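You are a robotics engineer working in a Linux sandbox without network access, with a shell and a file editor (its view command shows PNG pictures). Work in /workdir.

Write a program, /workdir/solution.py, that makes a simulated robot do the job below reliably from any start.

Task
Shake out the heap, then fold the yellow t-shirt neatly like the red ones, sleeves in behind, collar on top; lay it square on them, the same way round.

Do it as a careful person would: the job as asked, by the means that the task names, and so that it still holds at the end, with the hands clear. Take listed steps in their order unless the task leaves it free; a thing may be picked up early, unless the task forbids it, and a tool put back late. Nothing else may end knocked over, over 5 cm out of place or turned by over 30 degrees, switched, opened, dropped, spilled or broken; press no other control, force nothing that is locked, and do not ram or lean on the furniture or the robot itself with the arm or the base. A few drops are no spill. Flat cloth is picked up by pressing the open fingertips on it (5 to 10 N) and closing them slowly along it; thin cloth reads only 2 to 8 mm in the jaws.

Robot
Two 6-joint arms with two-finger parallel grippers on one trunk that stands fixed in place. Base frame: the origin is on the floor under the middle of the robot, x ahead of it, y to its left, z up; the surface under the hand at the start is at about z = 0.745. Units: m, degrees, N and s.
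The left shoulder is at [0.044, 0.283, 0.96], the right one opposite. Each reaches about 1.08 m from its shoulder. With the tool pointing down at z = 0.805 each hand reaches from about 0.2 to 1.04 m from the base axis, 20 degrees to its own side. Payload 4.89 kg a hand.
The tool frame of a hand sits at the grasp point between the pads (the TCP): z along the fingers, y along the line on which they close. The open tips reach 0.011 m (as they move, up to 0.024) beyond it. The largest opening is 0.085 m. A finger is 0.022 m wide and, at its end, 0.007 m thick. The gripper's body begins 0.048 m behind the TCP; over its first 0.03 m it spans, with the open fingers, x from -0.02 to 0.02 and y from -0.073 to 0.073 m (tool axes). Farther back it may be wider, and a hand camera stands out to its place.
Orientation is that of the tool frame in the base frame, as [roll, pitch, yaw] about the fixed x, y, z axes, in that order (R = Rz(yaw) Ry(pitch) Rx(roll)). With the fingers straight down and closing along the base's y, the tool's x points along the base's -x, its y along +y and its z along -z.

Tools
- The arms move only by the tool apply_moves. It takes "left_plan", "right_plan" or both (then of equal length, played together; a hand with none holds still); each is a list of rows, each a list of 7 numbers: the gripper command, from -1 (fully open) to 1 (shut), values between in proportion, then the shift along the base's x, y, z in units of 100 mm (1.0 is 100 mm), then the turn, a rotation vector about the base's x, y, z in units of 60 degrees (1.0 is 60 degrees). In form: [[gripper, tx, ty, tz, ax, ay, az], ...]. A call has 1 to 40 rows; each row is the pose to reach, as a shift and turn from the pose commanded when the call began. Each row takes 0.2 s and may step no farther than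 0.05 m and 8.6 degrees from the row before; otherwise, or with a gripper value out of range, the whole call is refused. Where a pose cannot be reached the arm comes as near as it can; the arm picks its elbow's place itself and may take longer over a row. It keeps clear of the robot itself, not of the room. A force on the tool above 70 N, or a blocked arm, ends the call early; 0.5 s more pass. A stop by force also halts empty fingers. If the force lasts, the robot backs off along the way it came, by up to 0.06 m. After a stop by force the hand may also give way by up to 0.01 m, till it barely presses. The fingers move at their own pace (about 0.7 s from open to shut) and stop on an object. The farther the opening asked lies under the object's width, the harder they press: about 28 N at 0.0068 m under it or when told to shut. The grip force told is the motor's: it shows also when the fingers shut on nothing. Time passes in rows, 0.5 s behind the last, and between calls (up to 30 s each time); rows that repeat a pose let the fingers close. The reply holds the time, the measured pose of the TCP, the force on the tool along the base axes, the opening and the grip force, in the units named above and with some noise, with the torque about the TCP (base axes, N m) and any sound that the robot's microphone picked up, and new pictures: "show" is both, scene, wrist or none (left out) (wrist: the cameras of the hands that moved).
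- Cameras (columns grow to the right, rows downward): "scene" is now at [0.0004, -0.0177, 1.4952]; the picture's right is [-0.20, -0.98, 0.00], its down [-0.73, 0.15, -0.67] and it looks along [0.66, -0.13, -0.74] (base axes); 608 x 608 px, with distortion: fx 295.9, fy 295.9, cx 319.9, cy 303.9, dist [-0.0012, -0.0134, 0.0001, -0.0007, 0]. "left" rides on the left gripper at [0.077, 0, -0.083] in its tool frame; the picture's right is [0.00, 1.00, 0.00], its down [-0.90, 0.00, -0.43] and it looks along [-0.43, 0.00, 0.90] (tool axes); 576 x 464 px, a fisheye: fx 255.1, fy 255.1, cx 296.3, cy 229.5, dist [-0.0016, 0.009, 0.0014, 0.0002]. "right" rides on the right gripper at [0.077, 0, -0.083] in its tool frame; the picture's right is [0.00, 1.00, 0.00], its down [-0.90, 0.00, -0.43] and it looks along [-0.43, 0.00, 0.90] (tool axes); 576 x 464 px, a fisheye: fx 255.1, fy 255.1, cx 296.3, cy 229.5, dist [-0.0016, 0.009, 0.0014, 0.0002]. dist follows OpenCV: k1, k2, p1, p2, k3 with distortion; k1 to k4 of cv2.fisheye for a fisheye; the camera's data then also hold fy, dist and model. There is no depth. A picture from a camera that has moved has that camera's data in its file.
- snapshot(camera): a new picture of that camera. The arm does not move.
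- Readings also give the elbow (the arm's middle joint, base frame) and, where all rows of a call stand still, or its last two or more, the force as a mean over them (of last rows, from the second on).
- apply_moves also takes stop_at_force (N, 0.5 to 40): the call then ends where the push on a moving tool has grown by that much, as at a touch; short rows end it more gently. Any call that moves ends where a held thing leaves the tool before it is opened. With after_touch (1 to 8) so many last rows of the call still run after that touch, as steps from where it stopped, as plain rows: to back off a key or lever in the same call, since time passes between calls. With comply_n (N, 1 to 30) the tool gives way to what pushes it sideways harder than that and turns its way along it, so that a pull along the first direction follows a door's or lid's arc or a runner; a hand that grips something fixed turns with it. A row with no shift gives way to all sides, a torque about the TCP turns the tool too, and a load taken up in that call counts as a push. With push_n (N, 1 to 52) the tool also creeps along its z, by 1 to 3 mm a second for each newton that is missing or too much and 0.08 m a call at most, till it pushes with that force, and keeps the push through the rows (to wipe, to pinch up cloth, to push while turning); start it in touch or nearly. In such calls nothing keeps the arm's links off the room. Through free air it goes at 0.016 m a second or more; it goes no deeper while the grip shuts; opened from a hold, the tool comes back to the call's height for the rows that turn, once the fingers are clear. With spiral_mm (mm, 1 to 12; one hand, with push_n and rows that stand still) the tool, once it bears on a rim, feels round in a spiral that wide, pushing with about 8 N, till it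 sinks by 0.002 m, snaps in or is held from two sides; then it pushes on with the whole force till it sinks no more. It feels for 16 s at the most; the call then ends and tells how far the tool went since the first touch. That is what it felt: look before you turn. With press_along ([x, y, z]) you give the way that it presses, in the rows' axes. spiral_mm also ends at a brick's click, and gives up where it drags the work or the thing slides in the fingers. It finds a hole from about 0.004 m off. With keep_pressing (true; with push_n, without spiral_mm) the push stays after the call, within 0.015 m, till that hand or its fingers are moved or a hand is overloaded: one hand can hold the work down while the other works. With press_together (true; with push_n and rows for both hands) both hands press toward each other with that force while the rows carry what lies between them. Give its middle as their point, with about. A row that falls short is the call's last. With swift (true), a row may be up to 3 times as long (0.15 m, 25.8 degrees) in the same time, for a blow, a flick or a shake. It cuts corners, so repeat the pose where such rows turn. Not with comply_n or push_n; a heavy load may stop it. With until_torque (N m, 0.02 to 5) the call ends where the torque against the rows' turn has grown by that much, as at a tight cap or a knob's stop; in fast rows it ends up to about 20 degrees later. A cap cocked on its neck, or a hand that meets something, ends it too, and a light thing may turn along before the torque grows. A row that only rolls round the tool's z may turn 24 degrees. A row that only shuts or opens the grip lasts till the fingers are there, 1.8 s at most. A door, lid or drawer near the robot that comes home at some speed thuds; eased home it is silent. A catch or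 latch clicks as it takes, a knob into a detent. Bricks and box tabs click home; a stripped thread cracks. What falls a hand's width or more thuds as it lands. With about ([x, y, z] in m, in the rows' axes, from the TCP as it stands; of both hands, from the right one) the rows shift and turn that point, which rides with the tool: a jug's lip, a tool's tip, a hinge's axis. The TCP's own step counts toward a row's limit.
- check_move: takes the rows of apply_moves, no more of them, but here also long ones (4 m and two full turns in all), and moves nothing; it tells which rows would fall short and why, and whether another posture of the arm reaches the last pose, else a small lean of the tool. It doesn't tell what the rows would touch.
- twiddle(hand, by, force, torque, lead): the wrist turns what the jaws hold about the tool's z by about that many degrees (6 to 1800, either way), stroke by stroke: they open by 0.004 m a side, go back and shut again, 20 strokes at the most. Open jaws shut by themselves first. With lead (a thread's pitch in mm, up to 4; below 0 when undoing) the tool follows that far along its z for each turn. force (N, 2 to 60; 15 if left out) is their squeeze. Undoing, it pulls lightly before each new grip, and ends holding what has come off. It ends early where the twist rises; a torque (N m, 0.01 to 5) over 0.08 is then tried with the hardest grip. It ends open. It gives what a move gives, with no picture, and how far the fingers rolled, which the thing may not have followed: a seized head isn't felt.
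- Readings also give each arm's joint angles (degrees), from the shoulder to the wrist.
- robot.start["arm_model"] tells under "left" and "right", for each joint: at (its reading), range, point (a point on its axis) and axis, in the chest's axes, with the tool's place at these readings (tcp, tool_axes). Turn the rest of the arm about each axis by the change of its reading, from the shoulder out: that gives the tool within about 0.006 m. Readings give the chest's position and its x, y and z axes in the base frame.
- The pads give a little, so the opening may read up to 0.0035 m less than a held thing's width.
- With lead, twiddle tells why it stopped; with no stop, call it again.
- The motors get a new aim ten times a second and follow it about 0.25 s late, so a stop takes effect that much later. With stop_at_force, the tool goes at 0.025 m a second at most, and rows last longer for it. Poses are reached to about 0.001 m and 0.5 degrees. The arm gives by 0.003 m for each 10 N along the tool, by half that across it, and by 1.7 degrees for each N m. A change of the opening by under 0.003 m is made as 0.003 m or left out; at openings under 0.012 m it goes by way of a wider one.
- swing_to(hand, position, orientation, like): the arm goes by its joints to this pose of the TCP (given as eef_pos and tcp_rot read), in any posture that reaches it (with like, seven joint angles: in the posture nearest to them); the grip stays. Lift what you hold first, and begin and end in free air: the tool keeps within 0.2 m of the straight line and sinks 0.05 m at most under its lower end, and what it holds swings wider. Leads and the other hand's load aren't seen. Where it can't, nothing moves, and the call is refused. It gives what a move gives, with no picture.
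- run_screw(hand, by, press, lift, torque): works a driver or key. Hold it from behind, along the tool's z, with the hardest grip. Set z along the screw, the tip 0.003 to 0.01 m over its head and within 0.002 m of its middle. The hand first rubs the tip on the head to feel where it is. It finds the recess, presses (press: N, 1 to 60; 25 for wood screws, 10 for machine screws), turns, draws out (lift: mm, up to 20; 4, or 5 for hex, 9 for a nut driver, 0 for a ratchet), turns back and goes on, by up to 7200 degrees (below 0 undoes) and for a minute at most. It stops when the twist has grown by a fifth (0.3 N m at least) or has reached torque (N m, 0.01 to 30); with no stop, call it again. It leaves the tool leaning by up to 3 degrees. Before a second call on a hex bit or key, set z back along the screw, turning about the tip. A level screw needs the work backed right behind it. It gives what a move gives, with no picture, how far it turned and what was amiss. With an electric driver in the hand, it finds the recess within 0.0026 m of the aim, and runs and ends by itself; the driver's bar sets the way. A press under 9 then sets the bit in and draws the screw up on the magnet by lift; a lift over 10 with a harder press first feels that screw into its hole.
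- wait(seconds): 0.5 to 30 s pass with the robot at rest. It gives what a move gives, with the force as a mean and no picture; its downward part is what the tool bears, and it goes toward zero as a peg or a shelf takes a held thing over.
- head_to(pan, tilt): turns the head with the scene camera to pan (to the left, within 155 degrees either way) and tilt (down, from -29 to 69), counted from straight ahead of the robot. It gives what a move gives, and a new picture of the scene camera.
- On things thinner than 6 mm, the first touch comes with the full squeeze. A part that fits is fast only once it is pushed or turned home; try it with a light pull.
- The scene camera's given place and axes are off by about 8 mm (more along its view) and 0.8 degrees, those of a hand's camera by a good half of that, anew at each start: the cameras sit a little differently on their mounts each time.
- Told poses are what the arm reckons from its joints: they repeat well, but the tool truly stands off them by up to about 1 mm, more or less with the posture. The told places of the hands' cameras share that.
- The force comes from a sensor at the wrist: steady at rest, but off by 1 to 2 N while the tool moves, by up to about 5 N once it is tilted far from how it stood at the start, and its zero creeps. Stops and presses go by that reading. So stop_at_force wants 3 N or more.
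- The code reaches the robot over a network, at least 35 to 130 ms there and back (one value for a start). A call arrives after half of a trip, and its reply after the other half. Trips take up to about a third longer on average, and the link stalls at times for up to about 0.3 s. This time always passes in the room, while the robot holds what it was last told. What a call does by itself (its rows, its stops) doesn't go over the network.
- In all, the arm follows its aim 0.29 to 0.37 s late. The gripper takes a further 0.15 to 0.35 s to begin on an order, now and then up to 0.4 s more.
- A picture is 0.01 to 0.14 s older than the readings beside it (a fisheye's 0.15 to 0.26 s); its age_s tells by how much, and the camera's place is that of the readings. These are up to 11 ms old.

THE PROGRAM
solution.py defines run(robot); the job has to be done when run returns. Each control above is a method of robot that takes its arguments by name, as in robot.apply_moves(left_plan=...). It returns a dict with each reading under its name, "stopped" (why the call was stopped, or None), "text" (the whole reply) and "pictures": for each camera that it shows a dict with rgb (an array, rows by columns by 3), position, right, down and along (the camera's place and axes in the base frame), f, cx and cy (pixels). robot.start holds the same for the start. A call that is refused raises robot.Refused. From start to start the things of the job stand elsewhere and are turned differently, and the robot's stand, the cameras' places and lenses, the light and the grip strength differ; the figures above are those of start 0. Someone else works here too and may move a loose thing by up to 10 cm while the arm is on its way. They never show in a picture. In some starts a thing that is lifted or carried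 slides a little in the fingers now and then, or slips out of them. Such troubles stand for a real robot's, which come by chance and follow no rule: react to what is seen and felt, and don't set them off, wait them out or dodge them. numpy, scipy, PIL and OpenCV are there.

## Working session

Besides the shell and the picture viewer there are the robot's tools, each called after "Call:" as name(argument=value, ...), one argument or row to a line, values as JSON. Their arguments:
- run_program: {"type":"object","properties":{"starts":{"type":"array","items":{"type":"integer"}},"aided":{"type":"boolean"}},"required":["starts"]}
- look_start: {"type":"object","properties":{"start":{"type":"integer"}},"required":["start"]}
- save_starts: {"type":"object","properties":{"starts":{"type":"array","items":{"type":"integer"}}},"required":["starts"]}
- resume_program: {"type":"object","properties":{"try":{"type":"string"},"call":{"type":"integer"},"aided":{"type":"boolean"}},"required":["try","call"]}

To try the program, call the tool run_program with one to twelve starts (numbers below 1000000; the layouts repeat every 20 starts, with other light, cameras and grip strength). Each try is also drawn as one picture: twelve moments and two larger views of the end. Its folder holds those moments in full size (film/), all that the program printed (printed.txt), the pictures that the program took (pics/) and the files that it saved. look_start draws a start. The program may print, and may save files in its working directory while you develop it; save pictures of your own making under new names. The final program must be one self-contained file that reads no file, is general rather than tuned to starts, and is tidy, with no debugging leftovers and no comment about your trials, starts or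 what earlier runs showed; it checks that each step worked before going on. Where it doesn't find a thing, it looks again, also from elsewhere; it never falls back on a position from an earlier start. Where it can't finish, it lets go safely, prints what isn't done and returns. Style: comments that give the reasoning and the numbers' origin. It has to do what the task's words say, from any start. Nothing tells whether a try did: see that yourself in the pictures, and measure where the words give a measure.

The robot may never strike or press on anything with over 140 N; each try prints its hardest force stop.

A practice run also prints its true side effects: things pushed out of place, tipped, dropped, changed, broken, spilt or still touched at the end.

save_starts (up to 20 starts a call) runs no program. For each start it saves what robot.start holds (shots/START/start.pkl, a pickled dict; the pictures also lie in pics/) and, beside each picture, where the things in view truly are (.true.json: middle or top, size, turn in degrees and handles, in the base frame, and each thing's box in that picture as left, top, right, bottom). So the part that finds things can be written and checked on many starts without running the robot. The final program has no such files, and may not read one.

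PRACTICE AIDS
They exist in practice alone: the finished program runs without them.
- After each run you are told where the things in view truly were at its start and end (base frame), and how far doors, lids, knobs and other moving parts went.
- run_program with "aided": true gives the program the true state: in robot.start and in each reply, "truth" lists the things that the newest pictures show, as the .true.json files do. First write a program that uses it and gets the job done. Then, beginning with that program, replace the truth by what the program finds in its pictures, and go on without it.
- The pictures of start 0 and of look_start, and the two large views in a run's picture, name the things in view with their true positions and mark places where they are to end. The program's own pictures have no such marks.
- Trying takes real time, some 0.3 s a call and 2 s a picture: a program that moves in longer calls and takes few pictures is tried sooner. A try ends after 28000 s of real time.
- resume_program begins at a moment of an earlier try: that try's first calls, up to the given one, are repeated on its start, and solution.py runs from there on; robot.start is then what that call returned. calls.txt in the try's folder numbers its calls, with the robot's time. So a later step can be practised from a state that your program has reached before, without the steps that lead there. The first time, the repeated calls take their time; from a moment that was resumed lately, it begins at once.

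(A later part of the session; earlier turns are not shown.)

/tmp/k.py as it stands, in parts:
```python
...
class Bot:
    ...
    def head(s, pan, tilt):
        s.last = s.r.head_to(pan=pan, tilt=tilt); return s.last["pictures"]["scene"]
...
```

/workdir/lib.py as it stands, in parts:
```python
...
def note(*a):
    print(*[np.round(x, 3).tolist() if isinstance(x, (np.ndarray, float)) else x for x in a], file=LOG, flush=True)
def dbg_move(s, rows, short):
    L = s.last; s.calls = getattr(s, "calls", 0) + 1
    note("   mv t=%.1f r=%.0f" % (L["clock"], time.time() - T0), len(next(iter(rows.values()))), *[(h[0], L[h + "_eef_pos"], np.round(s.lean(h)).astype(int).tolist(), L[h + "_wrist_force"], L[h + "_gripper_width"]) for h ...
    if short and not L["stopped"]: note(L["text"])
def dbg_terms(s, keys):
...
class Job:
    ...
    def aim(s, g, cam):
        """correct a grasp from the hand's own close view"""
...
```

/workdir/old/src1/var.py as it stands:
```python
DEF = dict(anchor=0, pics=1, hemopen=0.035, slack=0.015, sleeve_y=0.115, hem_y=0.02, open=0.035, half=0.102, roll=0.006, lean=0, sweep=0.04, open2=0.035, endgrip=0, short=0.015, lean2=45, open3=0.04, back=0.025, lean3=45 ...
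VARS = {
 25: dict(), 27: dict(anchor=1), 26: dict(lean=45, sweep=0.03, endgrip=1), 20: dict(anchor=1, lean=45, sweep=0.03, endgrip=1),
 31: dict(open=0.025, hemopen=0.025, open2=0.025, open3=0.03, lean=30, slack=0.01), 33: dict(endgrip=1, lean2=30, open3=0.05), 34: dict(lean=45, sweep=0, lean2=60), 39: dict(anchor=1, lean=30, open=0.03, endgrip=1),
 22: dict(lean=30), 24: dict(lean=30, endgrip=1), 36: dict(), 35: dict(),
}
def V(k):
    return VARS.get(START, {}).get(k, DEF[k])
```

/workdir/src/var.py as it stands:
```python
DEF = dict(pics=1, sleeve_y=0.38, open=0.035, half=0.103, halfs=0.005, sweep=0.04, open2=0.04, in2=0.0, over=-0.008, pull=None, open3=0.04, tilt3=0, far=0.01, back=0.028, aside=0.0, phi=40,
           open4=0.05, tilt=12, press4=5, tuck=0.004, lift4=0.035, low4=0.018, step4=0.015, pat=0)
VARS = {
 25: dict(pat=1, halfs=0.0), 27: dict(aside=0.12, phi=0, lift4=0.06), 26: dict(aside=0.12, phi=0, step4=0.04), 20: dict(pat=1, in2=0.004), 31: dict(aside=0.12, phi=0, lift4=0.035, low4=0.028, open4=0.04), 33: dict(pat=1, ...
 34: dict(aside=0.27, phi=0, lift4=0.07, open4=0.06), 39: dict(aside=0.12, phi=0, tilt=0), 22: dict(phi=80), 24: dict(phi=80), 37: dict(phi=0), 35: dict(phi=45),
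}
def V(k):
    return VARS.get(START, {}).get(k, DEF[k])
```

```bash
cd /workdir && mkdir -p old/src2 && cp src/*.py old/src2/ && rm src/*.py && cat > src/a_base.py <<'EOF'
"""Shake out the yellow t-shirt, fold it like the red ones and lay it on their pile.

1. One hand lifts the heap by a tip and shakes it; the other takes the end that trails.
   Spread and shaken between them, the shirt shows its hem.
2. Hung by the hem's corners and shaken again, it is laid out face down, hem away from the robot.
3. Both sides, with the sleeves, are folded in; then the collar end is folded over onto the hem.
   That leaves the print and the collar on top and the sleeves inside.
4. Both hands take the packet by the corners of its fold and drape it on the pile. Where the left
   arm cannot reach that far, it is laid as near as can be and the right hand tows it home.

After each step a hand's camera looks from above. A step that has not worked raises Setback: the
hands put the cloth down, and the work goes on from the state in which the shirt is then seen.

Units are metres, newtons and, where the name or comment says so, degrees.
"""
import itertools

import cv2
import numpy as np
from scipy import ndimage as ndi
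from scipy.spatial.transform import Rotation as Rot

HANDS = ("left", "right")
Z = np.array([0.0, 0.0, 1.0])

TOP = 0.745                # the table's top, as given in the task
PILE_TOP = TOP + 0.041     # two folded shirts of about 0.02 m each

# The child's shirt as it lies flat, measured in the pictures; heights count from the hem.
WIDTH, LENGTH = 0.355, 0.475
SLEEVE_AT = 0.38           # the middle of a sleeve
SHOULDER_AT = 0.465        # the shoulder seam where the side folds cross it


class Setback(Exception):
    """A step has not come out as it should."""


def unit(v):
    v = np.asarray(v, float)
    return v / (np.linalg.norm(v) + 1e-12)


def dist(a, b):
    return float(np.linalg.norm(np.asarray(a, float) - b))


def side(d):
    """The level direction d, turned a quarter to the left."""
    return np.array([-d[1], d[0]])


def heading(a):
    return np.array([np.cos(a), np.sin(a)])


def angle(a, b):
    return np.arctan2(side(a) @ b, a @ b)


def turned(d, a):
    return d * np.cos(a) + side(d) * np.sin(a)


def at(p, z):
    return np.array([p[0], p[1], z])


class Frame:
    """Axes on a shirt: `up` points to the collar, x counts to the left of that and y along it."""

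    def __init__(self, origin, up, size=None):
        self.o, self.up, self.size = np.asarray(origin, float), unit(up), size
        self.left = side(self.up)

    def at(self, x, y):
        return self.o + x * self.left + y * self.up

    def xy(self, points):
        return np.stack([(points - self.o) @ self.left, (points - self.o) @ self.up], -1)


class Table:
    """Axes on the table: from its front left corner, u counts to the back and v to the right."""

    def __init__(self, corner, yaw):
        self.o, self.yaw = np.asarray(corner, float), yaw
        self.u = heading(yaw)
        self.v = -side(self.u)

    def at(self, u, v):
        return self.o + u * self.u + v * self.v

    def uv(self, points):
        d = np.asarray(points)[..., :2] - self.o
        return np.stack([d @ self.u, d @ self.v], -1)


EOF
cat > src/b_see.py <<'EOF'
# ---------------------------------------------------------------------------------------- seeing

def project(cam, points):
    """Column and row of points in a picture, and whether the lens shows them."""
    d = np.asarray(points, float) - cam["position"]
    x, y, z = d @ cam["right"], d @ cam["down"], d @ cam["along"]
    k = cam["dist"]
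    if cam["model"] == "fisheye":
        r = np.hypot(x, y) + 1e-12
        t = np.arctan2(r, z)
        gain = t * (1 + k[0] * t**2 + k[1] * t**4 + k[2] * t**6 + k[3] * t**8) / r
        u, v, ok = x * gain, y * gain, t < 1.08    # the round picture ends 62 degrees off the axis
    else:
        a, b = x / np.maximum(z, 1e-3), y / np.maximum(z, 1e-3)
        r2 = a * a + b * b
        gain = 1 + k[0] * r2 + k[1] * r2**2 + k[4] * r2**3
        u = a * gain + 2 * k[2] * a * b + k[3] * (r2 + 2 * a * a)
        v = b * gain + k[2] * (r2 + 2 * b * b) + 2 * k[3] * a * b
        ok = (z > 0.02) & (r2 < 2.8)               # beyond the corners the polynomial folds back
    u, v = cam["f"] * u + cam["cx"], cam["fy"] * v + cam["cy"]
    rows, columns = cam["rgb"].shape[:2]
    return u, v, ok & (u > 1) & (u < columns - 2) & (v > 1) & (v < rows - 2)


def disc(r):
    return cv2.getStructuringElement(cv2.MORPH_ELLIPSE, (2 * int(r) + 1,) * 2)


def opened(mask, r):
    return cv2.morphologyEx(mask.astype(np.uint8), cv2.MORPH_OPEN, disc(r)) > 0


def closed(mask, r):
    return cv2.morphologyEx(mask.astype(np.uint8), cv2.MORPH_CLOSE, disc(r)) > 0


def grown(mask, r):
    return cv2.dilate(mask.astype(np.uint8), disc(r)) > 0


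def largest(mask):
    n, labels, stats, _ = cv2.connectedComponentsWithStats(mask.astype(np.uint8))
    if n < 2:
        return np.zeros(mask.shape, bool)
    return ndi.binary_fill_holes(labels == 1 + np.argmax(stats[1:, cv2.CC_STAT_AREA]))


class View:
    """A picture redrawn on a level plane, true to scale, and sorted by colour."""

    def __init__(self, cam, centre, half, res=0.002, z=TOP, up=(1.0, 0.0)):
        self.cam, self.res, self.n = cam, res, int(round(half / res))
        self.frame = Frame(np.asarray(centre)[:2], up)
        self.xy = self.world(np.dstack(np.meshgrid(*[np.arange(2 * self.n + 1)] * 2)))
        u, v, self.seen = project(cam, np.dstack([self.xy, np.full(self.xy.shape[:2], z)]))
        self.rgb = cv2.remap(cam["rgb"], np.where(self.seen, u, -9).astype(np.float32),
                             v.astype(np.float32), cv2.INTER_LINEAR)
        # The logarithms of red/green and blue/green do not change with brightness or shade. The
        # bounds lie between the values of the cloths and of the wood, with room for a colour cast.
        log = np.log(cv2.GaussianBlur(self.rgb.astype(np.float32), (0, 0), 0.8) + 4)
        r, b = log[..., 0] - log[..., 1], log[..., 2] - log[..., 1]
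        self.light, self.blueness = log[..., 1], b
        lit = self.seen & (log.max(-1) > np.log(30))
        self.yellow = lit & ((b < -0.68) | (-b - 1.8 * r > 0.27) & (b < -0.42)) & (r > -0.12) & (r < 0.45)
        self.red = lit & (r + 0.5 * b > 0.14) & (r > 0.24)
        self.green = lit & (r < -0.15) & (b < -0.1)
        self.blue = lit & (b - r > 0.25) & (b > 0.08)      # the print on the shirts' chests
        self.wood = lit & (b < -0.19) & (r > 0) & ~self.yellow & ~self.red
        self.shirt = self.garment(self.yellow)

    def garment(self, colour):
        """The largest piece of that colour, with the print that lies within it."""
        cloth = opened(colour, max(1, 0.002 / self.res))
        within = ndi.binary_fill_holes(closed(cloth, 0.03 / self.res))
        return largest(cloth | (closed(cloth | self.blue, 0.004 / self.res) & within))

    def world(self, pixels):
        offset = self.res * (self.n - np.asarray(pixels, float))
        return self.frame.at(offset[..., :1], offset[..., 1:])

    def pixel(self, points):
        return self.n - self.frame.xy(np.asarray(points, float)[..., :2]) / self.res

    def value(self, image, points):
        px = self.pixel(points)
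        return ndi.map_coordinates(image.astype(np.float32), [px[..., 1], px[..., 0]], order=1)

    def outline(self, mask):
        found = cv2.findContours(mask.astype(np.uint8), cv2.RETR_EXTERNAL, cv2.CHAIN_APPROX_NONE)[0]
        if not found:
            raise Setback("the shirt is not in view")
        return self.world(max(found, key=cv2.contourArea)[:, 0])

    def area(self, mask):
        return mask.sum() * self.res**2


def find_table(cams, heap):
    """The square corner, in front and to the left of the heap, where the bright wood begins."""
    maps = []
    for cam in cams:
        view = View(cam, heap + [0, -0.15], 0.85, 0.004)
        near = view.wood & (np.linalg.norm(view.xy - heap, axis=-1) < 0.3)
        if near.sum() > 500:
            # The floor is wood too, but darker and greyer than the top round the heap.
            bright = np.clip(1 + (view.light - np.percentile(view.light[near], 70)) / 0.9, 0, 1.2)
            top = bright * np.clip(view.blueness / np.median(view.blueness[near]), 0, 1) * view.wood
            maps.append((view, top, view.seen & ~grown(view.yellow | view.green | view.red, 3)))
    if not maps:
        return None
    us, vs = np.arange(-0.72, 0.72, 0.004), np.arange(-0.44, 0.72, 0.004)
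    n = 170                                       # each edge is followed for 0.68 m

    def best_corner(yaw):
        axes = Table(heap, yaw)
        grid = axes.at(us[:, None, None], vs[None, :, None])
        front = left = 0
        for view, top, bare in maps:
            g, ok = view.value(top, grid), view.value(bare, grid) > 0.5
            front += np.clip(np.roll(g, -2, 0) - np.roll(g, 2, 0), 0, 0.4) * ok * (np.roll(g, -8, 0) > 0.45)
            left += np.clip(np.roll(g, -2, 1) - np.roll(g, 2, 1), 0, 0.4) * ok * (np.roll(g, -4, 1) > 0.45)
        front = np.cumsum(ndi.gaussian_filter1d(front, 1, axis=0), 1)
        left = np.cumsum(ndi.gaussian_filter1d(left, 1, axis=1), 0)
        score = (front[:-n, n:] - front[:-n, :-n]) + (left[n:, :-n] - left[:-n, :-n])
        score *= (us[:-n, None] <= -0.1) & (vs[None, :-n] <= 0)
        i, j = np.unravel_index(np.argmax(score), score.shape)
        return score[i, j], Table(axes.at(us[i], vs[j]), yaw)

    def best_of(degrees):
        return max(map(best_corner, np.radians(degrees)), key=lambda found: found[0])[1]

    coarse = best_of(np.arange(-60, 61, 3.0))
    return best_of(np.degrees(coarse.yaw) + np.arange(-2, 2.1, 0.5))


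def end_of(points, d, depth=0.025):
    """The middle of the last `depth` of the points along d, at their very end."""
    along = points @ d
    return d * along.max() + side(d) * (points[along > along.max() - depth] @ side(d)).mean()


def find_tips(view):
    """The parts that stand out from the shirt's bulk, the boldest first, as (end, way out)."""
    core = opened(view.shirt, 0.62 * ndi.distance_transform_edt(view.shirt).max())
    out, (rows, columns) = ndi.distance_transform_edt(~core, return_indices=True)
    out *= view.shirt
    n, labels = cv2.connectedComponents((out > 0.45 * out.max()).astype(np.uint8))
    tips = []
    for part in sorted((labels == k for k in range(1, n)), key=lambda part: -(out[part]**2).sum()):
        d = unit((view.xy[part] - view.xy[rows[part], columns[part]]).mean(0))
        tips.append((end_of(view.xy[part], d), d))
    return tips


def fit_line(points):
    """(point, direction) of the line through most of the points."""
    if len(points) < 10:
        raise Setback("an edge of the shirt is missing")
    keep = np.ones(len(points), bool)
    for tolerance in (0.012, 0.006, 0.004):
        centre = points[keep].mean(0)
        d = np.linalg.svd(points[keep] - centre, full_matrices=False)[2][0]
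        off = np.abs((points - centre) @ side(d))
        keep = off <= max(tolerance, np.median(off))
    return centre, d


def meet(a, b):
    return a[0] + a[1] * ((b[0] - a[0]) @ side(b[1])) / (a[1] @ side(b[1]))


def find_hem(view):
    """A straight edge as long as the shirt is wide, with square corners: (corner, corner, way in)."""
    outline = view.outline(opened(view.shirt, 0.004 / view.res))
    corners = cv2.approxPolyDP(outline.astype(np.float32), 0.016, True)[:, 0].astype(float)
    best, hem = 0.9, None
    for a, b in itertools.permutations(corners, 2):
        length = dist(a, b)
        if not WIDTH - 0.065 < length < WIDTH + 0.035:      # rumples only shorten it
            continue
        axes = Frame(a, -side(b - a))

        def cloth(xs, ys):
            return view.value(view.shirt, axes.at(np.array(xs)[:, None, None], np.array(ys)[:, None])).mean()

        across, deep = np.linspace(0.02, length - 0.02, 20), np.linspace(0.02, 0.15, 12)
        fit = min(cloth(across, deep), cloth(across[:2], deep), cloth(across[-2:], deep),
                  1 - cloth(across, [-0.022, -0.035]), 1 - cloth([-0.03], deep), 1 - cloth([length + 0.03], deep))
        if fit > best:
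            x, y = axes.xy(outline).T
            edge = fit_line(outline[(x > 0.03) & (x < length - 0.03) & (abs(y) < 0.03)])
            ends = [meet(edge, fit_line(outline[(abs(x - e) < 0.04) & (y > 0.02) & (y < 0.13)])) for e in (0, length)]
            best, hem = fit, (*ends, -side(unit(ends[1] - ends[0])))
    return hem


def fit_sheet(view, guess, reach):
    """Axes in the middle of the hem, along the sides' first `reach`; the size is (width, length)."""
    outline = view.outline(view.shirt)
    x, y = guess.xy(outline).T
    sides = [fit_line(outline[(k * x > 0.05) & (y > 0.04) & (y < reach)]) for k in (1, -1)]
    up = unit(sum(d * np.sign(d @ guess.up) for _, d in sides))
    hem = fit_line(outline[(abs(x) < 0.085) & (y < 0.04)])
    sheet = Frame(meet(((sides[0][0] + sides[1][0]) / 2, up), hem), up)
    sheet.size = np.array([(sides[0][0] - sides[1][0]) @ sheet.left, sheet.xy(outline)[:, 1].max()])
    return sheet


def find_folded(view, mask):
    """Axes in the middle of a folded shirt that lies face up, or None.

    The print lies in the half away from the collar, which tells the way round. `sticks_out` is
    how far any part reaches beyond the four edges.
    """
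    picture = view.blue & mask
    if not 0.032 < view.area(mask) < 0.07 or view.area(picture) < 0.001:    # 0.05 and 0.004 m2 nominally
        return None
    outline = view.outline(mask)
    rough = unit(view.xy[mask].mean(0) - view.xy[picture].mean(0))

    def box(turn):
        axes = Frame([0, 0], turned(rough, turn))
        q = axes.xy(outline)
        low, high = np.percentile(q, [6, 94], axis=0)       # each edge holds a quarter of the outline
        folded = Frame(axes.at(*(low + high) / 2), axes.up, high - low)
        folded.sticks_out = max((low - q.min(0)).max(), (q.max(0) - high).max())
        folded.fill = view.area(mask) / folded.size.prod()
        return np.minimum(np.minimum(abs(q - low), abs(q - high)).min(1), 0.012).mean(), folded

    return min(map(box, np.radians(np.arange(-35, 35.1, 0.5))), key=lambda fit: fit[0])[1]


def track_pile(view, z, pile, shape):
    """Where the pile lies now that part of it is covered.

    Its `shape` (a mask in its own axes) is laid where it takes in the most red and the least bare
    table. A small charge on moving keeps it in place while nothing shows that it has moved.
    """
    best = (-np.inf, pile)
    for turn in np.radians(np.arange(-12, 12.1, 1.5)):
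        turned_view = View(view.cam, pile.o, 0.3, 0.002, z, turned(pile.up, turn))
        weight = turned_view.red.astype(np.float32) - opened(turned_view.wood, 1)
        gain = cv2.matchTemplate(weight, shape.astype(np.float32), cv2.TM_CCORR) * turned_view.res**2
        n = shape.shape[0] // 2
        places = turned_view.xy[n:-n, n:-n]
        gain -= 0.03 * (np.linalg.norm(places - pile.o, axis=-1) + 0.1 * abs(turn))
        if gain.max() > best[0]:
            best = (gain.max(), Frame(places.reshape(-1, 2)[gain.argmax()], turned_view.frame.up, pile.size))
    return best[1]


EOF
cat > src/c_kin.py <<'EOF'
# --------------------------------------------------------------------------------- arm postures

# Link lengths and the arms' first axes, read off robot.start["arm_model"]; TIP is how far the
# shut fingertips reach beyond the TCP.
UPPER, FORE, OFFSET, WRIST, HAND, TIP = 0.425, 0.392, 0.134, 0.100, 0.242, 0.0235
ARM_BASE = {"left": np.array([0.06, 0.42, 0.96]), "right": np.array([0.06, -0.42, 0.96])}
# Balls that cover an arm: upper arm and elbow, forearm and wrist, gripper, then camera and fingers.
RADII = np.array([0.06] * 7 + [0.05] * 8 + [0.05, 0.045, 0.045, 0.04] + [0.025, 0.03, 0.03, 0.015])
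UPPER_ARM, FROM_WRIST, BEFORE_FINGERS = slice(0, 5), slice(14, None), slice(0, -3)
TOO_STRAINED = 2.0         # each strain is 1 at a limit that still leaves about a centimetre


def tool(across, lean):
    """Fingers down and closing along `across`, then leaned to point toward `lean` (in degrees)."""
    y, lean = at(unit(across), 0), np.asarray(lean, float)
    upright = Rot.from_matrix(np.column_stack([np.cross(y, -Z), y, -Z]))
    return Rot.from_rotvec(np.stack([lean[..., 1], -lean[..., 0], 0 * lean[..., 0]], -1), degrees=True) * upright


def ramp(x, easy, limit):
    return np.maximum(0, (x - easy) / (limit - easy))**2


def clear_of(*beyond):
    """The distance from a block, given the distances beyond its faces."""
    d = np.stack(beyond)
    return np.linalg.norm(np.maximum(d, 0), axis=0) + np.minimum(d.max(0), 0)


def posture(hand, tip, turns, table):
    """Strain, covering balls and last joint (degrees) of an arm, elbow up, for each tool orientation."""
    sign, base = (1.0 if hand == "right" else -1.0), ARM_BASE[hand]
    x, y, z = np.moveaxis(turns.as_matrix().reshape(-1, 3, 3), -1, 0)
    tcp = tip - TIP * z
    flange = tcp - HAND * z
    # Upper arm and forearm swing in one upright plane, which passes the flange at OFFSET.
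    d = flange - base
    radius = np.hypot(d[:, 0], d[:, 1])
    bearing = np.arctan2(d[:, 1], d[:, 0]) - sign * np.arcsin(np.minimum(OFFSET / radius, 1))
    ahead = np.stack([np.cos(bearing), np.sin(bearing), 0 * bearing], -1)
    normal = np.cross(Z, ahead)
    link = np.cross(z, normal)
    bend = np.linalg.norm(link, axis=-1)          # 0 where the wrist is singular
    link /= bend[:, None] + 1e-9
    wrist = flange - WRIST * link
    out, rise = ((wrist - base) * ahead).sum(-1), wrist[:, 2] - base[2]
    span = np.hypot(out, rise)
    fold = np.arccos(np.clip((span**2 - UPPER**2 - FORE**2) / (2 * UPPER * FORE), -1, 1))
    pitch = np.arctan2(out, rise) - np.arctan2(FORE * np.sin(fold), UPPER + FORE * np.cos(fold))
    elbow = base + UPPER * (np.sin(pitch)[:, None] * ahead + np.cos(pitch)[:, None] * Z)
    roll = np.degrees(np.arctan2(-(y * link).sum(-1), -(x * link).sum(-1)))

    def line(a, b, n):
        return [a + (b - a) * t for t in np.linspace(0, 1, n)]

    aside = sign * OFFSET * normal
    balls = np.stack(line(base + aside, elbow + aside, 6) + line(elbow, wrist - aside, 7)
                     + line(wrist - aside, wrist + 0.15 * aside, 3)[1:] + line(flange - 0.02 * z, tcp - 0.08 * z, 4)
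                     + [tcp + 0.077 * x - 0.083 * z, tcp - 0.05 * z + 0.04 * y, tcp - 0.05 * z - 0.04 * y, tcp], 1)
    u, v = np.moveaxis(table.uv(balls), -1, 0)
    bx, by, bz = np.moveaxis(balls, -1, 0)

    def gap(distances, part=slice(None)):
        return (distances - RADII)[:, part].min(-1)

    own = np.linalg.norm(balls[:, FROM_WRIST, None] - balls[:, None, UPPER_ARM], axis=-1).min((1, 2))
    strains = [
        ramp(span, 0.775, 0.812), ramp(span, 0.25, 0.17), ramp(radius, 0.23, 0.16), ramp(out, 0.08, 0.0),
        ramp(bend, 0.55, 0.25), ramp(abs(roll), 130, 168), ramp(own, 0.19, 0.145),
        # The robot's own mounting plate and the post of its head.
        ramp(gap(clear_of(bx - 0.135, bz - 0.81), FROM_WRIST), 0.05, 0.018),
        ramp(gap(clear_of(bx, abs(by) - 0.03), FROM_WRIST), 0.08, 0.04),
        # The furniture round the table, measured from its corner in the pictures: the wall shelf
        # behind its left end, the rack in front of its right end, the wall, and the top itself.
        ramp(gap(clear_of(0.46 - u, v + 0.01, 1.04 - bz)), 0.05, 0.01),
        ramp(gap(clear_of(u, 0.91 - v, bz - 1.32)), 0.05, 0.01),
        ramp(gap(0.8 - u), 0.08, 0.02),
        ramp(gap(bz - min(tip[2], PILE_TOP), BEFORE_FINGERS), 0.025, 0.003)]
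    posture.terms = dict(zip("span fold axis back wrist roll own plate head shelf rack wall top".split(), strains))  #dbg
    return sum(strains), balls, roll


def crowding(a, b):
    """The strain between each of one arm's postures and each of the other's."""
    gaps = np.linalg.norm(a[:, None, :, None] - b[None, :, None, :], axis=-1) - RADII[:, None] - RADII
    return ramp(gaps.min((2, 3)), 0.06, 0.015)


class Goal:
    """A place for the fingertips, the line on which they close and their opening (None: as it is).

    The tool leans as told unless that strains the arm; `give` (degrees) says how readily it departs
    from that. With `level` it departs only about the closing line, so that both tips still touch.
    """

    def __init__(self, p, across, width=None, lean=(0, 0), level=False, give=50):
        self.p, self.across, self.width = np.array(p, float), unit(across), width
        self.lean, self.level, self.give = np.asarray(lean, float), level, give

    def leans(self):
        if self.level:
            return self.lean + np.arange(-40, 41, 5.0)[:, None] * side(self.across)
        rings = [(0, 1), (8, 8), (16, 8), (25, 12), (35, 12), (47, 16), (60, 16)]
        return np.array([self.lean] + [r * heading(2 * np.pi * k / n) for r, n in rings for k in range(n)])


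def best_leans(goals, table, standing, before):
    """Leans for the goals {hand: Goal}, their strain, and the lesser cost of leaning otherwise than
    wished or than `before`. `standing` lists the balls of an arm that holds still."""
    options = {}
    for hand, goal in goals.items():
        leans = goal.leans()
        strain, balls, _ = posture(hand, goal.p, tool(goal.across, leans), table)
        strain += sum(crowding(balls, other)[:, 0] for other in standing)
        cost = 0.4 * (np.linalg.norm(leans - goal.lean, axis=1) / goal.give)**2
        if hand in before:
            cost += 0.2 * (np.linalg.norm(leans - before[hand].lean, axis=1) / 50)**2
        keep = np.argsort(strain + cost)[:30]
        options[hand] = leans[keep], strain[keep], cost[keep], balls[keep]
    if len(options) == 1:
        (hand, (leans, strain, cost, _)), = options.items()
        return {hand: leans[0]}, strain[0], cost[0]
    leans, strain, cost, balls = zip(options["left"], options["right"])
    strain = strain[0][:, None] + strain[1] + crowding(*balls)
    cost = cost[0][:, None] + cost[1]
    i, j = np.unravel_index(np.argmin(strain + cost), strain.shape)
    return {"left": leans[0][i], "right": leans[1][j]}, strain[i, j], cost[i, j]


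EOF
cat > src/d_move.py <<'EOF'
# ---------------------------------------------------------------------------------------- moving

SHUT, OPEN = 0.0, 0.085
EMPTY = 0.001              # shut jaws read under this; the thinnest pinch of cloth reads 0.002


class Arms:
    """Moves the fingertips through goals, and watches that they get there and keep the cloth."""

    def __init__(self, robot):
        self.robot, self.reply, self.table = robot, robot.start, None
        self.aim = {h: self.measured(h) for h in HANDS}
        self.width = {h: self.reply[h + "_gripper_width"] for h in HANDS}
        self.holding = set()

    def measured(self, hand):
        return np.array(self.reply[hand + "_eef_pos"]), Rot.from_euler("xyz", self.reply[hand + "_tcp_rot"], degrees=True)

    def now(self, hand):
        """The pose last commanded, as a Goal."""
        tcp, turn = self.aim[hand]
        z = turn.apply(Z)
        lean = unit(z[:2]) * np.degrees(np.arccos(np.clip(-z[2], -1, 1)))
        upright = Rot.from_rotvec([-lean[1], lean[0], 0], degrees=True) * turn
        return Goal(tcp + TIP * z, upright.apply([0, 1, 0])[:2], None, lean)

    def moved(self, hand, shift, width=None):
        now = self.now(hand)
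        return Goal(now.p + shift, now.across, width, now.lean, give=20)

    def lift_force(self, hand):
        return self.reply[hand + "_wrist_force"][2]

    def has_cloth(self, hand):
        return self.reply[hand + "_gripper_width"] > EMPTY

    def send(self, rows, **options):
        """Plays rows {hand: [(TCP, orientation, opening)]}, at most 40 to a call."""
        for first in range(0, len(next(iter(rows.values()))), 40):
            part = {h: rows[h][first:first + 40] for h in rows}
            plans = {h + "_plan": [[float(np.clip(1 - 2 * width / OPEN, -1, 1)), *((tcp - self.aim[h][0]) * 10).tolist(),
                                    *((turn * self.aim[h][1].inv()).as_rotvec(degrees=True) / 60).tolist()]
                                   for tcp, turn, width in part[h]] for h in part}
            try:
                self.reply = self.robot.apply_moves(**plans, **options)
            except self.robot.Refused as refusal:
                raise Setback(f"a move was refused: {refusal}")
            stopped, short = self.reply["stopped"], False
            for h in part:
                tcp, turn, self.width[h] = part[h][-1]
                reached = self.measured(h)
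                off = dist(tcp, reached[0]) > 0.015 or (reached[1] * turn.inv()).magnitude() > 0.1
                self.aim[h] = reached if stopped or off else (tcp, turn)
                short |= off
            dbg_move(self, part, short)  #dbg
            lost = {h for h in self.holding if not self.has_cloth(h)}
            if lost:
                self.holding -= lost
                raise Setback("the cloth slipped out of the fingers")
            if stopped and "as much as was asked" in stopped:       # the touch that was felt for
                return
            if stopped or short:
                raise Setback(stopped or "an arm fell short of its pose")

    def run(self, keys, step=0.045, **options):
        """Goes in straight lines through keys [{hand: Goal}], leaning just as they say."""
        hands = list(keys[0])
        rows, width, before = {h: [] for h in hands}, dict(self.width), {h: self.now(h) for h in hands}
        for key in keys:
            yaw = {h: angle(before[h].across, key[h].across) for h in hands}
            # A row may step 0.05 m and 8.6 degrees.
            n = int(np.ceil(max(max(1, dist(key[h].p, before[h].p) / step,
                                    (abs(np.degrees(yaw[h])) + dist(key[h].lean, before[h].lean)) / 8) for h in hands)))
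            for h in hands:
                a, b = before[h], key[h]
                width[h] = width[h] if b.width is None else b.width
                for t in np.arange(1, n + 1) / n:
                    turn = tool(turned(a.across, t * yaw[h]), a.lean + t * (b.lean - a.lean))
                    rows[h].append((a.p + t * (b.p - a.p) - TIP * turn.apply(Z), turn, width[h]))
            before = key
        self.send(rows, **options)

    def yaw_between(self, hand, a, b):
        """The turn from goal a to goal b, taken the way round that the last joint's range allows."""
        rolls = [posture(hand, g.p, tool(g.across, g.lean), self.table)[2][0] for g in (a, b)]
        yaw = angle(a.across, b.across)
        return yaw + 2 * np.pi * np.round((np.radians(rolls[1] - rolls[0]) - yaw) / (2 * np.pi))

    def weigh(self, steps):
        """For steps [{hand: Goal}] on their own: the keys, the worst strain and the mean cost."""
        keys, strains, costs = [], [], []
        for goals in steps:
            leans, strain, cost = best_leans(goals, self.table, [], keys[-1] if keys else {})
            keys.append({h: Goal(g.p, g.across, g.width, leans[h]) for h, g in goals.items()})
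            strains.append(strain)
            costs.append(strain + cost)
        return keys, max(strains), np.mean(costs)

    def go(self, steps, **options):
        """Goes through the steps, choosing the leans anew every 0.12 m or 50 degrees on the way."""
        hands = list(steps[0])
        standing = [posture(h, self.now(h).p, self.aim[h][1], self.table)[1] for h in HANDS if h not in hands]
        keys = [{h: self.now(h) for h in hands}]
        worst = 0  #dbg
        for goals in steps:
            before = keys[-1]
            yaw = {h: self.yaw_between(h, before[h], goals[h]) for h in hands}
            n = 1 + int(max(max(dist(goals[h].p, before[h].p) / 0.12, abs(yaw[h]) / 0.9) for h in hands))
            last = best_leans(goals, self.table, standing, {})[0] if n > 1 else None
            between = [{h: Goal(a.p + t * (goals[h].p - a.p), turned(a.across, t * yaw[h]), goals[h].width,
                                a.lean + t * (last[h] - a.lean)) for h, a in before.items()} for t in np.arange(1, n) / n]
            for part in between + [goals]:
                leans = best_leans(part, self.table, standing, keys[-1])[0]
                worst = max(worst, dbg_strain(self, part, leans, standing))  #dbg
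                keys.append({h: Goal(g.p, g.across, g.width, leans[h]) for h, g in part.items()})
        if worst > 0.6: note("   strain", float(worst), len(keys), dbg_terms(self, keys[1:]))  #dbg
        self.run(keys[1:], **options)

    def shift(self, shifts, width=None, **options):
        self.run([{h: self.moved(h, d, width) for h, d in shifts.items()}], **options)

    def rising(self, hands, z):
        """The step, if one is needed, that takes the hands straight up to z."""
        lacking = {h: max(0, z - self.now(h).p[2]) for h in hands}
        return [{h: self.moved(h, lacking[h] * Z) for h in hands}] if max(lacking.values()) > 0.02 else []

    def release(self, hands, opening=0.03):
        self.holding -= set(hands)
        self.shift({h: 0 * Z for h in hands}, opening)

    def shake(self, hands, stroke):
        """Two swift strokes to and fro; each turning pose is repeated so that it isn't cut."""
        self.send({h: [(self.aim[h][0] + k * at(stroke, 0), self.aim[h][1], SHUT) for k in (1, 1, 0, 0, 1, 1, 0, 0, 0)]
                   for h in hands}, swift=True)


EOF
```

```text
(no output)
```

```bash
cd /workdir && ls && ls src old/src2 && cat build.sh && cat src/a_base.py && cat src/b_see.py
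```

```text
build.sh
dry.py
e.py
geo.py
last.py
layouts.pkl
lib.py
mont.py
old
pics
runs
shots
solution.py
src
start0
t1.py
t2.py
t3.py
v
old/src2:
base.py
dbg.py
exp.py
find.py
job.py
kin.py
move.py
see.py
var.py

src:
a_base.py
b_see.py
c_kin.py
d_move.py
cd /workdir; cat src/base.py src/dbg.py src/var.py src/see.py src/find.py src/kin.py src/move.py src/job.py > solution.py; cp solution.py lib.py; python3 -c "import lib"
"""Shake out the yellow t-shirt, fold it like the red ones and lay it on their pile.

1. One hand lifts the heap by a tip and shakes it; the other takes the end that trails.
   Spread and shaken between them, the shirt shows its hem.
2. Hung by the hem's corners and shaken again, it is laid out face down, hem away from the robot.
3. Both sides, with the sleeves, are folded in; then the collar end is folded over onto the hem.
   That leaves the print and the collar on top and the sleeves inside.
4. Both hands take the packet by the corners of its fold and drape it on the pile. Where the left
   arm cannot reach that far, it is laid as near as can be and the right hand tows it home.

After each step a hand's camera looks from above. A step that has not worked raises Setback: the
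hands put the cloth down, and the work goes on from the state in which the shirt is then seen.

Units are metres, newtons and, where the name or comment says so, degrees.
"""
import itertools

import cv2
import numpy as np
from scipy import ndimage as ndi
from scipy.spatial.transform import Rotation as Rot

HANDS = ("left", "right")
Z = np.array([0.0, 0.0, 1.0])

TOP = 0.745                # the table's top, as given in the task
PILE_TOP = TOP + 0.041     # two folded shirts of about 0.02 m each

# The child's shirt as it lies flat, measured in the pictures; heights count from the hem.
WIDTH, LENGTH = 0.355, 0.475
SLEEVE_AT = 0.38           # the middle of a sleeve
SHOULDER_AT = 0.465        # the shoulder seam where the side folds cross it


class Setback(Exception):
    """A step has not come out as it should."""


def unit(v):
    v = np.asarray(v, float)
    return v / (np.linalg.norm(v) + 1e-12)


def dist(a, b):
    return float(np.linalg.norm(np.asarray(a, float) - b))


def side(d):
    """The level direction d, turned a quarter to the left."""
    return np.array([-d[1], d[0]])


def heading(a):
    return np.array([np.cos(a), np.sin(a)])


def angle(a, b):
    return np.arctan2(side(a) @ b, a @ b)


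def turned(d, a):
    return d * np.cos(a) + side(d) * np.sin(a)


def at(p, z):
    return np.array([p[0], p[1], z])


class Frame:
    """Axes on a shirt: `up` points to the collar, x counts to the left of that and y along it."""

    def __init__(self, origin, up, size=None):
        self.o, self.up, self.size = np.asarray(origin, float), unit(up), size
        self.left = side(self.up)

    def at(self, x, y):
        return self.o + x * self.left + y * self.up

    def xy(self, points):
        return np.stack([(points - self.o) @ self.left, (points - self.o) @ self.up], -1)


class Table:
    """Axes on the table: from its front left corner, u counts to the back and v to the right."""

    def __init__(self, corner, yaw):
        self.o, self.yaw = np.asarray(corner, float), yaw
        self.u = heading(yaw)
        self.v = -side(self.u)

    def at(self, u, v):
        return self.o + u * self.u + v * self.v

    def uv(self, points):
        d = np.asarray(points)[..., :2] - self.o
        return np.stack([d @ self.u, d @ self.v], -1)


# ---------------------------------------------------------------------------------------- seeing

def project(cam, points):
    """Column and row of points in a picture, and whether the lens shows them."""
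    d = np.asarray(points, float) - cam["position"]
    x, y, z = d @ cam["right"], d @ cam["down"], d @ cam["along"]
    k = cam["dist"]
    if cam["model"] == "fisheye":
        r = np.hypot(x, y) + 1e-12
        t = np.arctan2(r, z)
        gain = t * (1 + k[0] * t**2 + k[1] * t**4 + k[2] * t**6 + k[3] * t**8) / r
        u, v, ok = x * gain, y * gain, t < 1.08    # the round picture ends 62 degrees off the axis
    else:
        a, b = x / np.maximum(z, 1e-3), y / np.maximum(z, 1e-3)
        r2 = a * a + b * b
        gain = 1 + k[0] * r2 + k[1] * r2**2 + k[4] * r2**3
        u = a * gain + 2 * k[2] * a * b + k[3] * (r2 + 2 * a * a)
        v = b * gain + k[2] * (r2 + 2 * b * b) + 2 * k[3] * a * b
        ok = (z > 0.02) & (r2 < 2.8)               # beyond the corners the polynomial folds back
    u, v = cam["f"] * u + cam["cx"], cam["fy"] * v + cam["cy"]
    rows, columns = cam["rgb"].shape[:2]
    return u, v, ok & (u > 1) & (u < columns - 2) & (v > 1) & (v < rows - 2)


def disc(r):
    return cv2.getStructuringElement(cv2.MORPH_ELLIPSE, (2 * int(r) + 1,) * 2)


def opened(mask, r):
    return cv2.morphologyEx(mask.astype(np.uint8), cv2.MORPH_OPEN, disc(r)) > 0


def closed(mask, r):
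    return cv2.morphologyEx(mask.astype(np.uint8), cv2.MORPH_CLOSE, disc(r)) > 0


def grown(mask, r):
    return cv2.dilate(mask.astype(np.uint8), disc(r)) > 0


def largest(mask):
    n, labels, stats, _ = cv2.connectedComponentsWithStats(mask.astype(np.uint8))
    if n < 2:
        return np.zeros(mask.shape, bool)
    return ndi.binary_fill_holes(labels == 1 + np.argmax(stats[1:, cv2.CC_STAT_AREA]))


class View:
    """A picture redrawn on a level plane, true to scale, and sorted by colour."""

    def __init__(self, cam, centre, half, res=0.002, z=TOP, up=(1.0, 0.0)):
        self.cam, self.res, self.n = cam, res, int(round(half / res))
        self.frame = Frame(np.asarray(centre)[:2], up)
        self.xy = self.world(np.dstack(np.meshgrid(*[np.arange(2 * self.n + 1)] * 2)))
        u, v, self.seen = project(cam, np.dstack([self.xy, np.full(self.xy.shape[:2], z)]))
        self.rgb = cv2.remap(cam["rgb"], np.where(self.seen, u, -9).astype(np.float32),
                             v.astype(np.float32), cv2.INTER_LINEAR)
        # The logarithms of red/green and blue/green do not change with brightness or shade. The
        # bounds lie between the values of the cloths and of the wood, with room for a colour cast.
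        log = np.log(cv2.GaussianBlur(self.rgb.astype(np.float32), (0, 0), 0.8) + 4)
        r, b = log[..., 0] - log[..., 1], log[..., 2] - log[..., 1]
        self.light, self.blueness = log[..., 1], b
        lit = self.seen & (log.max(-1) > np.log(30))
        self.yellow = lit & ((b < -0.68) | (-b - 1.8 * r > 0.27) & (b < -0.42)) & (r > -0.12) & (r < 0.45)
        self.red = lit & (r + 0.5 * b > 0.14) & (r > 0.24)
        self.green = lit & (r < -0.15) & (b < -0.1)
        self.blue = lit & (b - r > 0.25) & (b > 0.08)      # the print on the shirts' chests
        self.wood = lit & (b < -0.19) & (r > 0) & ~self.yellow & ~self.red
        self.shirt = self.garment(self.yellow)

    def garment(self, colour):
        """The largest piece of that colour, with the print that lies within it."""
        cloth = opened(colour, max(1, 0.002 / self.res))
        within = ndi.binary_fill_holes(closed(cloth, 0.03 / self.res))
        return largest(cloth | (closed(cloth | self.blue, 0.004 / self.res) & within))

    def world(self, pixels):
        offset = self.res * (self.n - np.asarray(pixels, float))
        return self.frame.at(offset[..., :1], offset[..., 1:])

    def pixel(self, points):
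        return self.n - self.frame.xy(np.asarray(points, float)[..., :2]) / self.res

    def value(self, image, points):
        px = self.pixel(points)
        return ndi.map_coordinates(image.astype(np.float32), [px[..., 1], px[..., 0]], order=1)

    def outline(self, mask):
        found = cv2.findContours(mask.astype(np.uint8), cv2.RETR_EXTERNAL, cv2.CHAIN_APPROX_NONE)[0]
        if not found:
            raise Setback("the shirt is not in view")
        return self.world(max(found, key=cv2.contourArea)[:, 0])

    def area(self, mask):
        return mask.sum() * self.res**2


def find_table(cams, heap):
    """The square corner, in front and to the left of the heap, where the bright wood begins."""
    maps = []
    for cam in cams:
        view = View(cam, heap + [0, -0.15], 0.85, 0.004)
        near = view.wood & (np.linalg.norm(view.xy - heap, axis=-1) < 0.3)
        if near.sum() > 500:
            # The floor is wood too, but darker and greyer than the top round the heap.
            bright = np.clip(1 + (view.light - np.percentile(view.light[near], 70)) / 0.9, 0, 1.2)
            top = bright * np.clip(view.blueness / np.median(view.blueness[near]), 0, 1) * view.wood
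            maps.append((view, top, view.seen & ~grown(view.yellow | view.green | view.red, 3)))
    if not maps:
        return None
    us, vs = np.arange(-0.72, 0.72, 0.004), np.arange(-0.44, 0.72, 0.004)
    n = 170                                       # each edge is followed for 0.68 m

    def best_corner(yaw):
        axes = Table(heap, yaw)
        grid = axes.at(us[:, None, None], vs[None, :, None])
        front = left = 0
        for view, top, bare in maps:
            g, ok = view.value(top, grid), view.value(bare, grid) > 0.5
            front += np.clip(np.roll(g, -2, 0) - np.roll(g, 2, 0), 0, 0.4) * ok * (np.roll(g, -8, 0) > 0.45)
            left += np.clip(np.roll(g, -2, 1) - np.roll(g, 2, 1), 0, 0.4) * ok * (np.roll(g, -4, 1) > 0.45)
        front = np.cumsum(ndi.gaussian_filter1d(front, 1, axis=0), 1)
        left = np.cumsum(ndi.gaussian_filter1d(left, 1, axis=1), 0)
        score = (front[:-n, n:] - front[:-n, :-n]) + (left[n:, :-n] - left[:-n, :-n])
        score *= (us[:-n, None] <= -0.1) & (vs[None, :-n] <= 0)
        i, j = np.unravel_index(np.argmax(score), score.shape)
        return score[i, j], Table(axes.at(us[i], vs[j]), yaw)

    def best_of(degrees):
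        return max(map(best_corner, np.radians(degrees)), key=lambda found: found[0])[1]

    coarse = best_of(np.arange(-60, 61, 3.0))
    return best_of(np.degrees(coarse.yaw) + np.arange(-2, 2.1, 0.5))


def end_of(points, d, depth=0.025):
    """The middle of the last `depth` of the points along d, at their very end."""
    along = points @ d
    return d * along.max() + side(d) * (points[along > along.max() - depth] @ side(d)).mean()


def find_tips(view):
    """The parts that stand out from the shirt's bulk, the boldest first, as (end, way out)."""
    core = opened(view.shirt, 0.62 * ndi.distance_transform_edt(view.shirt).max())
    out, (rows, columns) = ndi.distance_transform_edt(~core, return_indices=True)
    out *= view.shirt
    n, labels = cv2.connectedComponents((out > 0.45 * out.max()).astype(np.uint8))
    tips = []
    for part in sorted((labels == k for k in range(1, n)), key=lambda part: -(out[part]**2).sum()):
        d = unit((view.xy[part] - view.xy[rows[part], columns[part]]).mean(0))
        tips.append((end_of(view.xy[part], d), d))
    return tips


def fit_line(points):
    """(point, direction) of the line through most of the points."""
    if len(points) < 10:
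        raise Setback("an edge of the shirt is missing")
    keep = np.ones(len(points), bool)
    for tolerance in (0.012, 0.006, 0.004):
        centre = points[keep].mean(0)
        d = np.linalg.svd(points[keep] - centre, full_matrices=False)[2][0]
        off = np.abs((points - centre) @ side(d))
        keep = off <= max(tolerance, np.median(off))
    return centre, d


def meet(a, b):
    return a[0] + a[1] * ((b[0] - a[0]) @ side(b[1])) / (a[1] @ side(b[1]))


def find_hem(view):
    """A straight edge as long as the shirt is wide, with square corners: (corner, corner, way in)."""
    outline = view.outline(opened(view.shirt, 0.004 / view.res))
    corners = cv2.approxPolyDP(outline.astype(np.float32), 0.016, True)[:, 0].astype(float)
    best, hem = 0.9, None
    for a, b in itertools.permutations(corners, 2):
        length = dist(a, b)
        if not WIDTH - 0.065 < length < WIDTH + 0.035:      # rumples only shorten it
            continue
        axes = Frame(a, -side(b - a))

        def cloth(xs, ys):
            return view.value(view.shirt, axes.at(np.array(xs)[:, None, None], np.array(ys)[:, None])).mean()

        across, deep = np.linspace(0.02, length - 0.02, 20), np.linspace(0.02, 0.15, 12)
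        fit = min(cloth(across, deep), cloth(across[:2], deep), cloth(across[-2:], deep),
                  1 - cloth(across, [-0.022, -0.035]), 1 - cloth([-0.03], deep), 1 - cloth([length + 0.03], deep))
        if fit > best:
            x, y = axes.xy(outline).T
            edge = fit_line(outline[(x > 0.03) & (x < length - 0.03) & (abs(y) < 0.03)])
            ends = [meet(edge, fit_line(outline[(abs(x - e) < 0.04) & (y > 0.02) & (y < 0.13)])) for e in (0, length)]
            best, hem = fit, (*ends, -side(unit(ends[1] - ends[0])))
    return hem


def fit_sheet(view, guess, reach):
    """Axes in the middle of the hem, along the sides' first `reach`; the size is (width, length)."""
    outline = view.outline(view.shirt)
    x, y = guess.xy(outline).T
    sides = [fit_line(outline[(k * x > 0.05) & (y > 0.04) & (y < reach)]) for k in (1, -1)]
    up = unit(sum(d * np.sign(d @ guess.up) for _, d in sides))
    hem = fit_line(outline[(abs(x) < 0.085) & (y < 0.04)])
    sheet = Frame(meet(((sides[0][0] + sides[1][0]) / 2, up), hem), up)
    sheet.size = np.array([(sides[0][0] - sides[1][0]) @ sheet.left, sheet.xy(outline)[:, 1].max()])
    return sheet


def find_folded(view, mask):
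    """Axes in the middle of a folded shirt that lies face up, or None.

    The print lies in the half away from the collar, which tells the way round. `sticks_out` is
    how far any part reaches beyond the four edges.
    """
    picture = view.blue & mask
    if not 0.032 < view.area(mask) < 0.07 or view.area(picture) < 0.001:    # 0.05 and 0.004 m2 nominally
        return None
    outline = view.outline(mask)
    rough = unit(view.xy[mask].mean(0) - view.xy[picture].mean(0))

    def box(turn):
        axes = Frame([0, 0], turned(rough, turn))
        q = axes.xy(outline)
        low, high = np.percentile(q, [6, 94], axis=0)       # each edge holds a quarter of the outline
        folded = Frame(axes.at(*(low + high) / 2), axes.up, high - low)
        folded.sticks_out = max((low - q.min(0)).max(), (q.max(0) - high).max())
        folded.fill = view.area(mask) / folded.size.prod()
        return np.minimum(np.minimum(abs(q - low), abs(q - high)).min(1), 0.012).mean(), folded

    return min(map(box, np.radians(np.arange(-35, 35.1, 0.5))), key=lambda fit: fit[0])[1]


def track_pile(view, z, pile, shape):
    """Where the pile lies now that part of it is covered.

    Its `shape` (a mask in its own axes) is laid where it takes in the most red and the least bare
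    table. A small charge on moving keeps it in place while nothing shows that it has moved.
    """
    best = (-np.inf, pile)
    for turn in np.radians(np.arange(-12, 12.1, 1.5)):
        turned_view = View(view.cam, pile.o, 0.3, 0.002, z, turned(pile.up, turn))
        weight = turned_view.red.astype(np.float32) - opened(turned_view.wood, 1)
        gain = cv2.matchTemplate(weight, shape.astype(np.float32), cv2.TM_CCORR) * turned_view.res**2
        n = shape.shape[0] // 2
        places = turned_view.xy[n:-n, n:-n]
        gain -= 0.03 * (np.linalg.norm(places - pile.o, axis=-1) + 0.1 * abs(turn))
        if gain.max() > best[0]:
            best = (gain.max(), Frame(places.reshape(-1, 2)[gain.argmax()], turned_view.frame.up, pile.size))
    return best[1]
```

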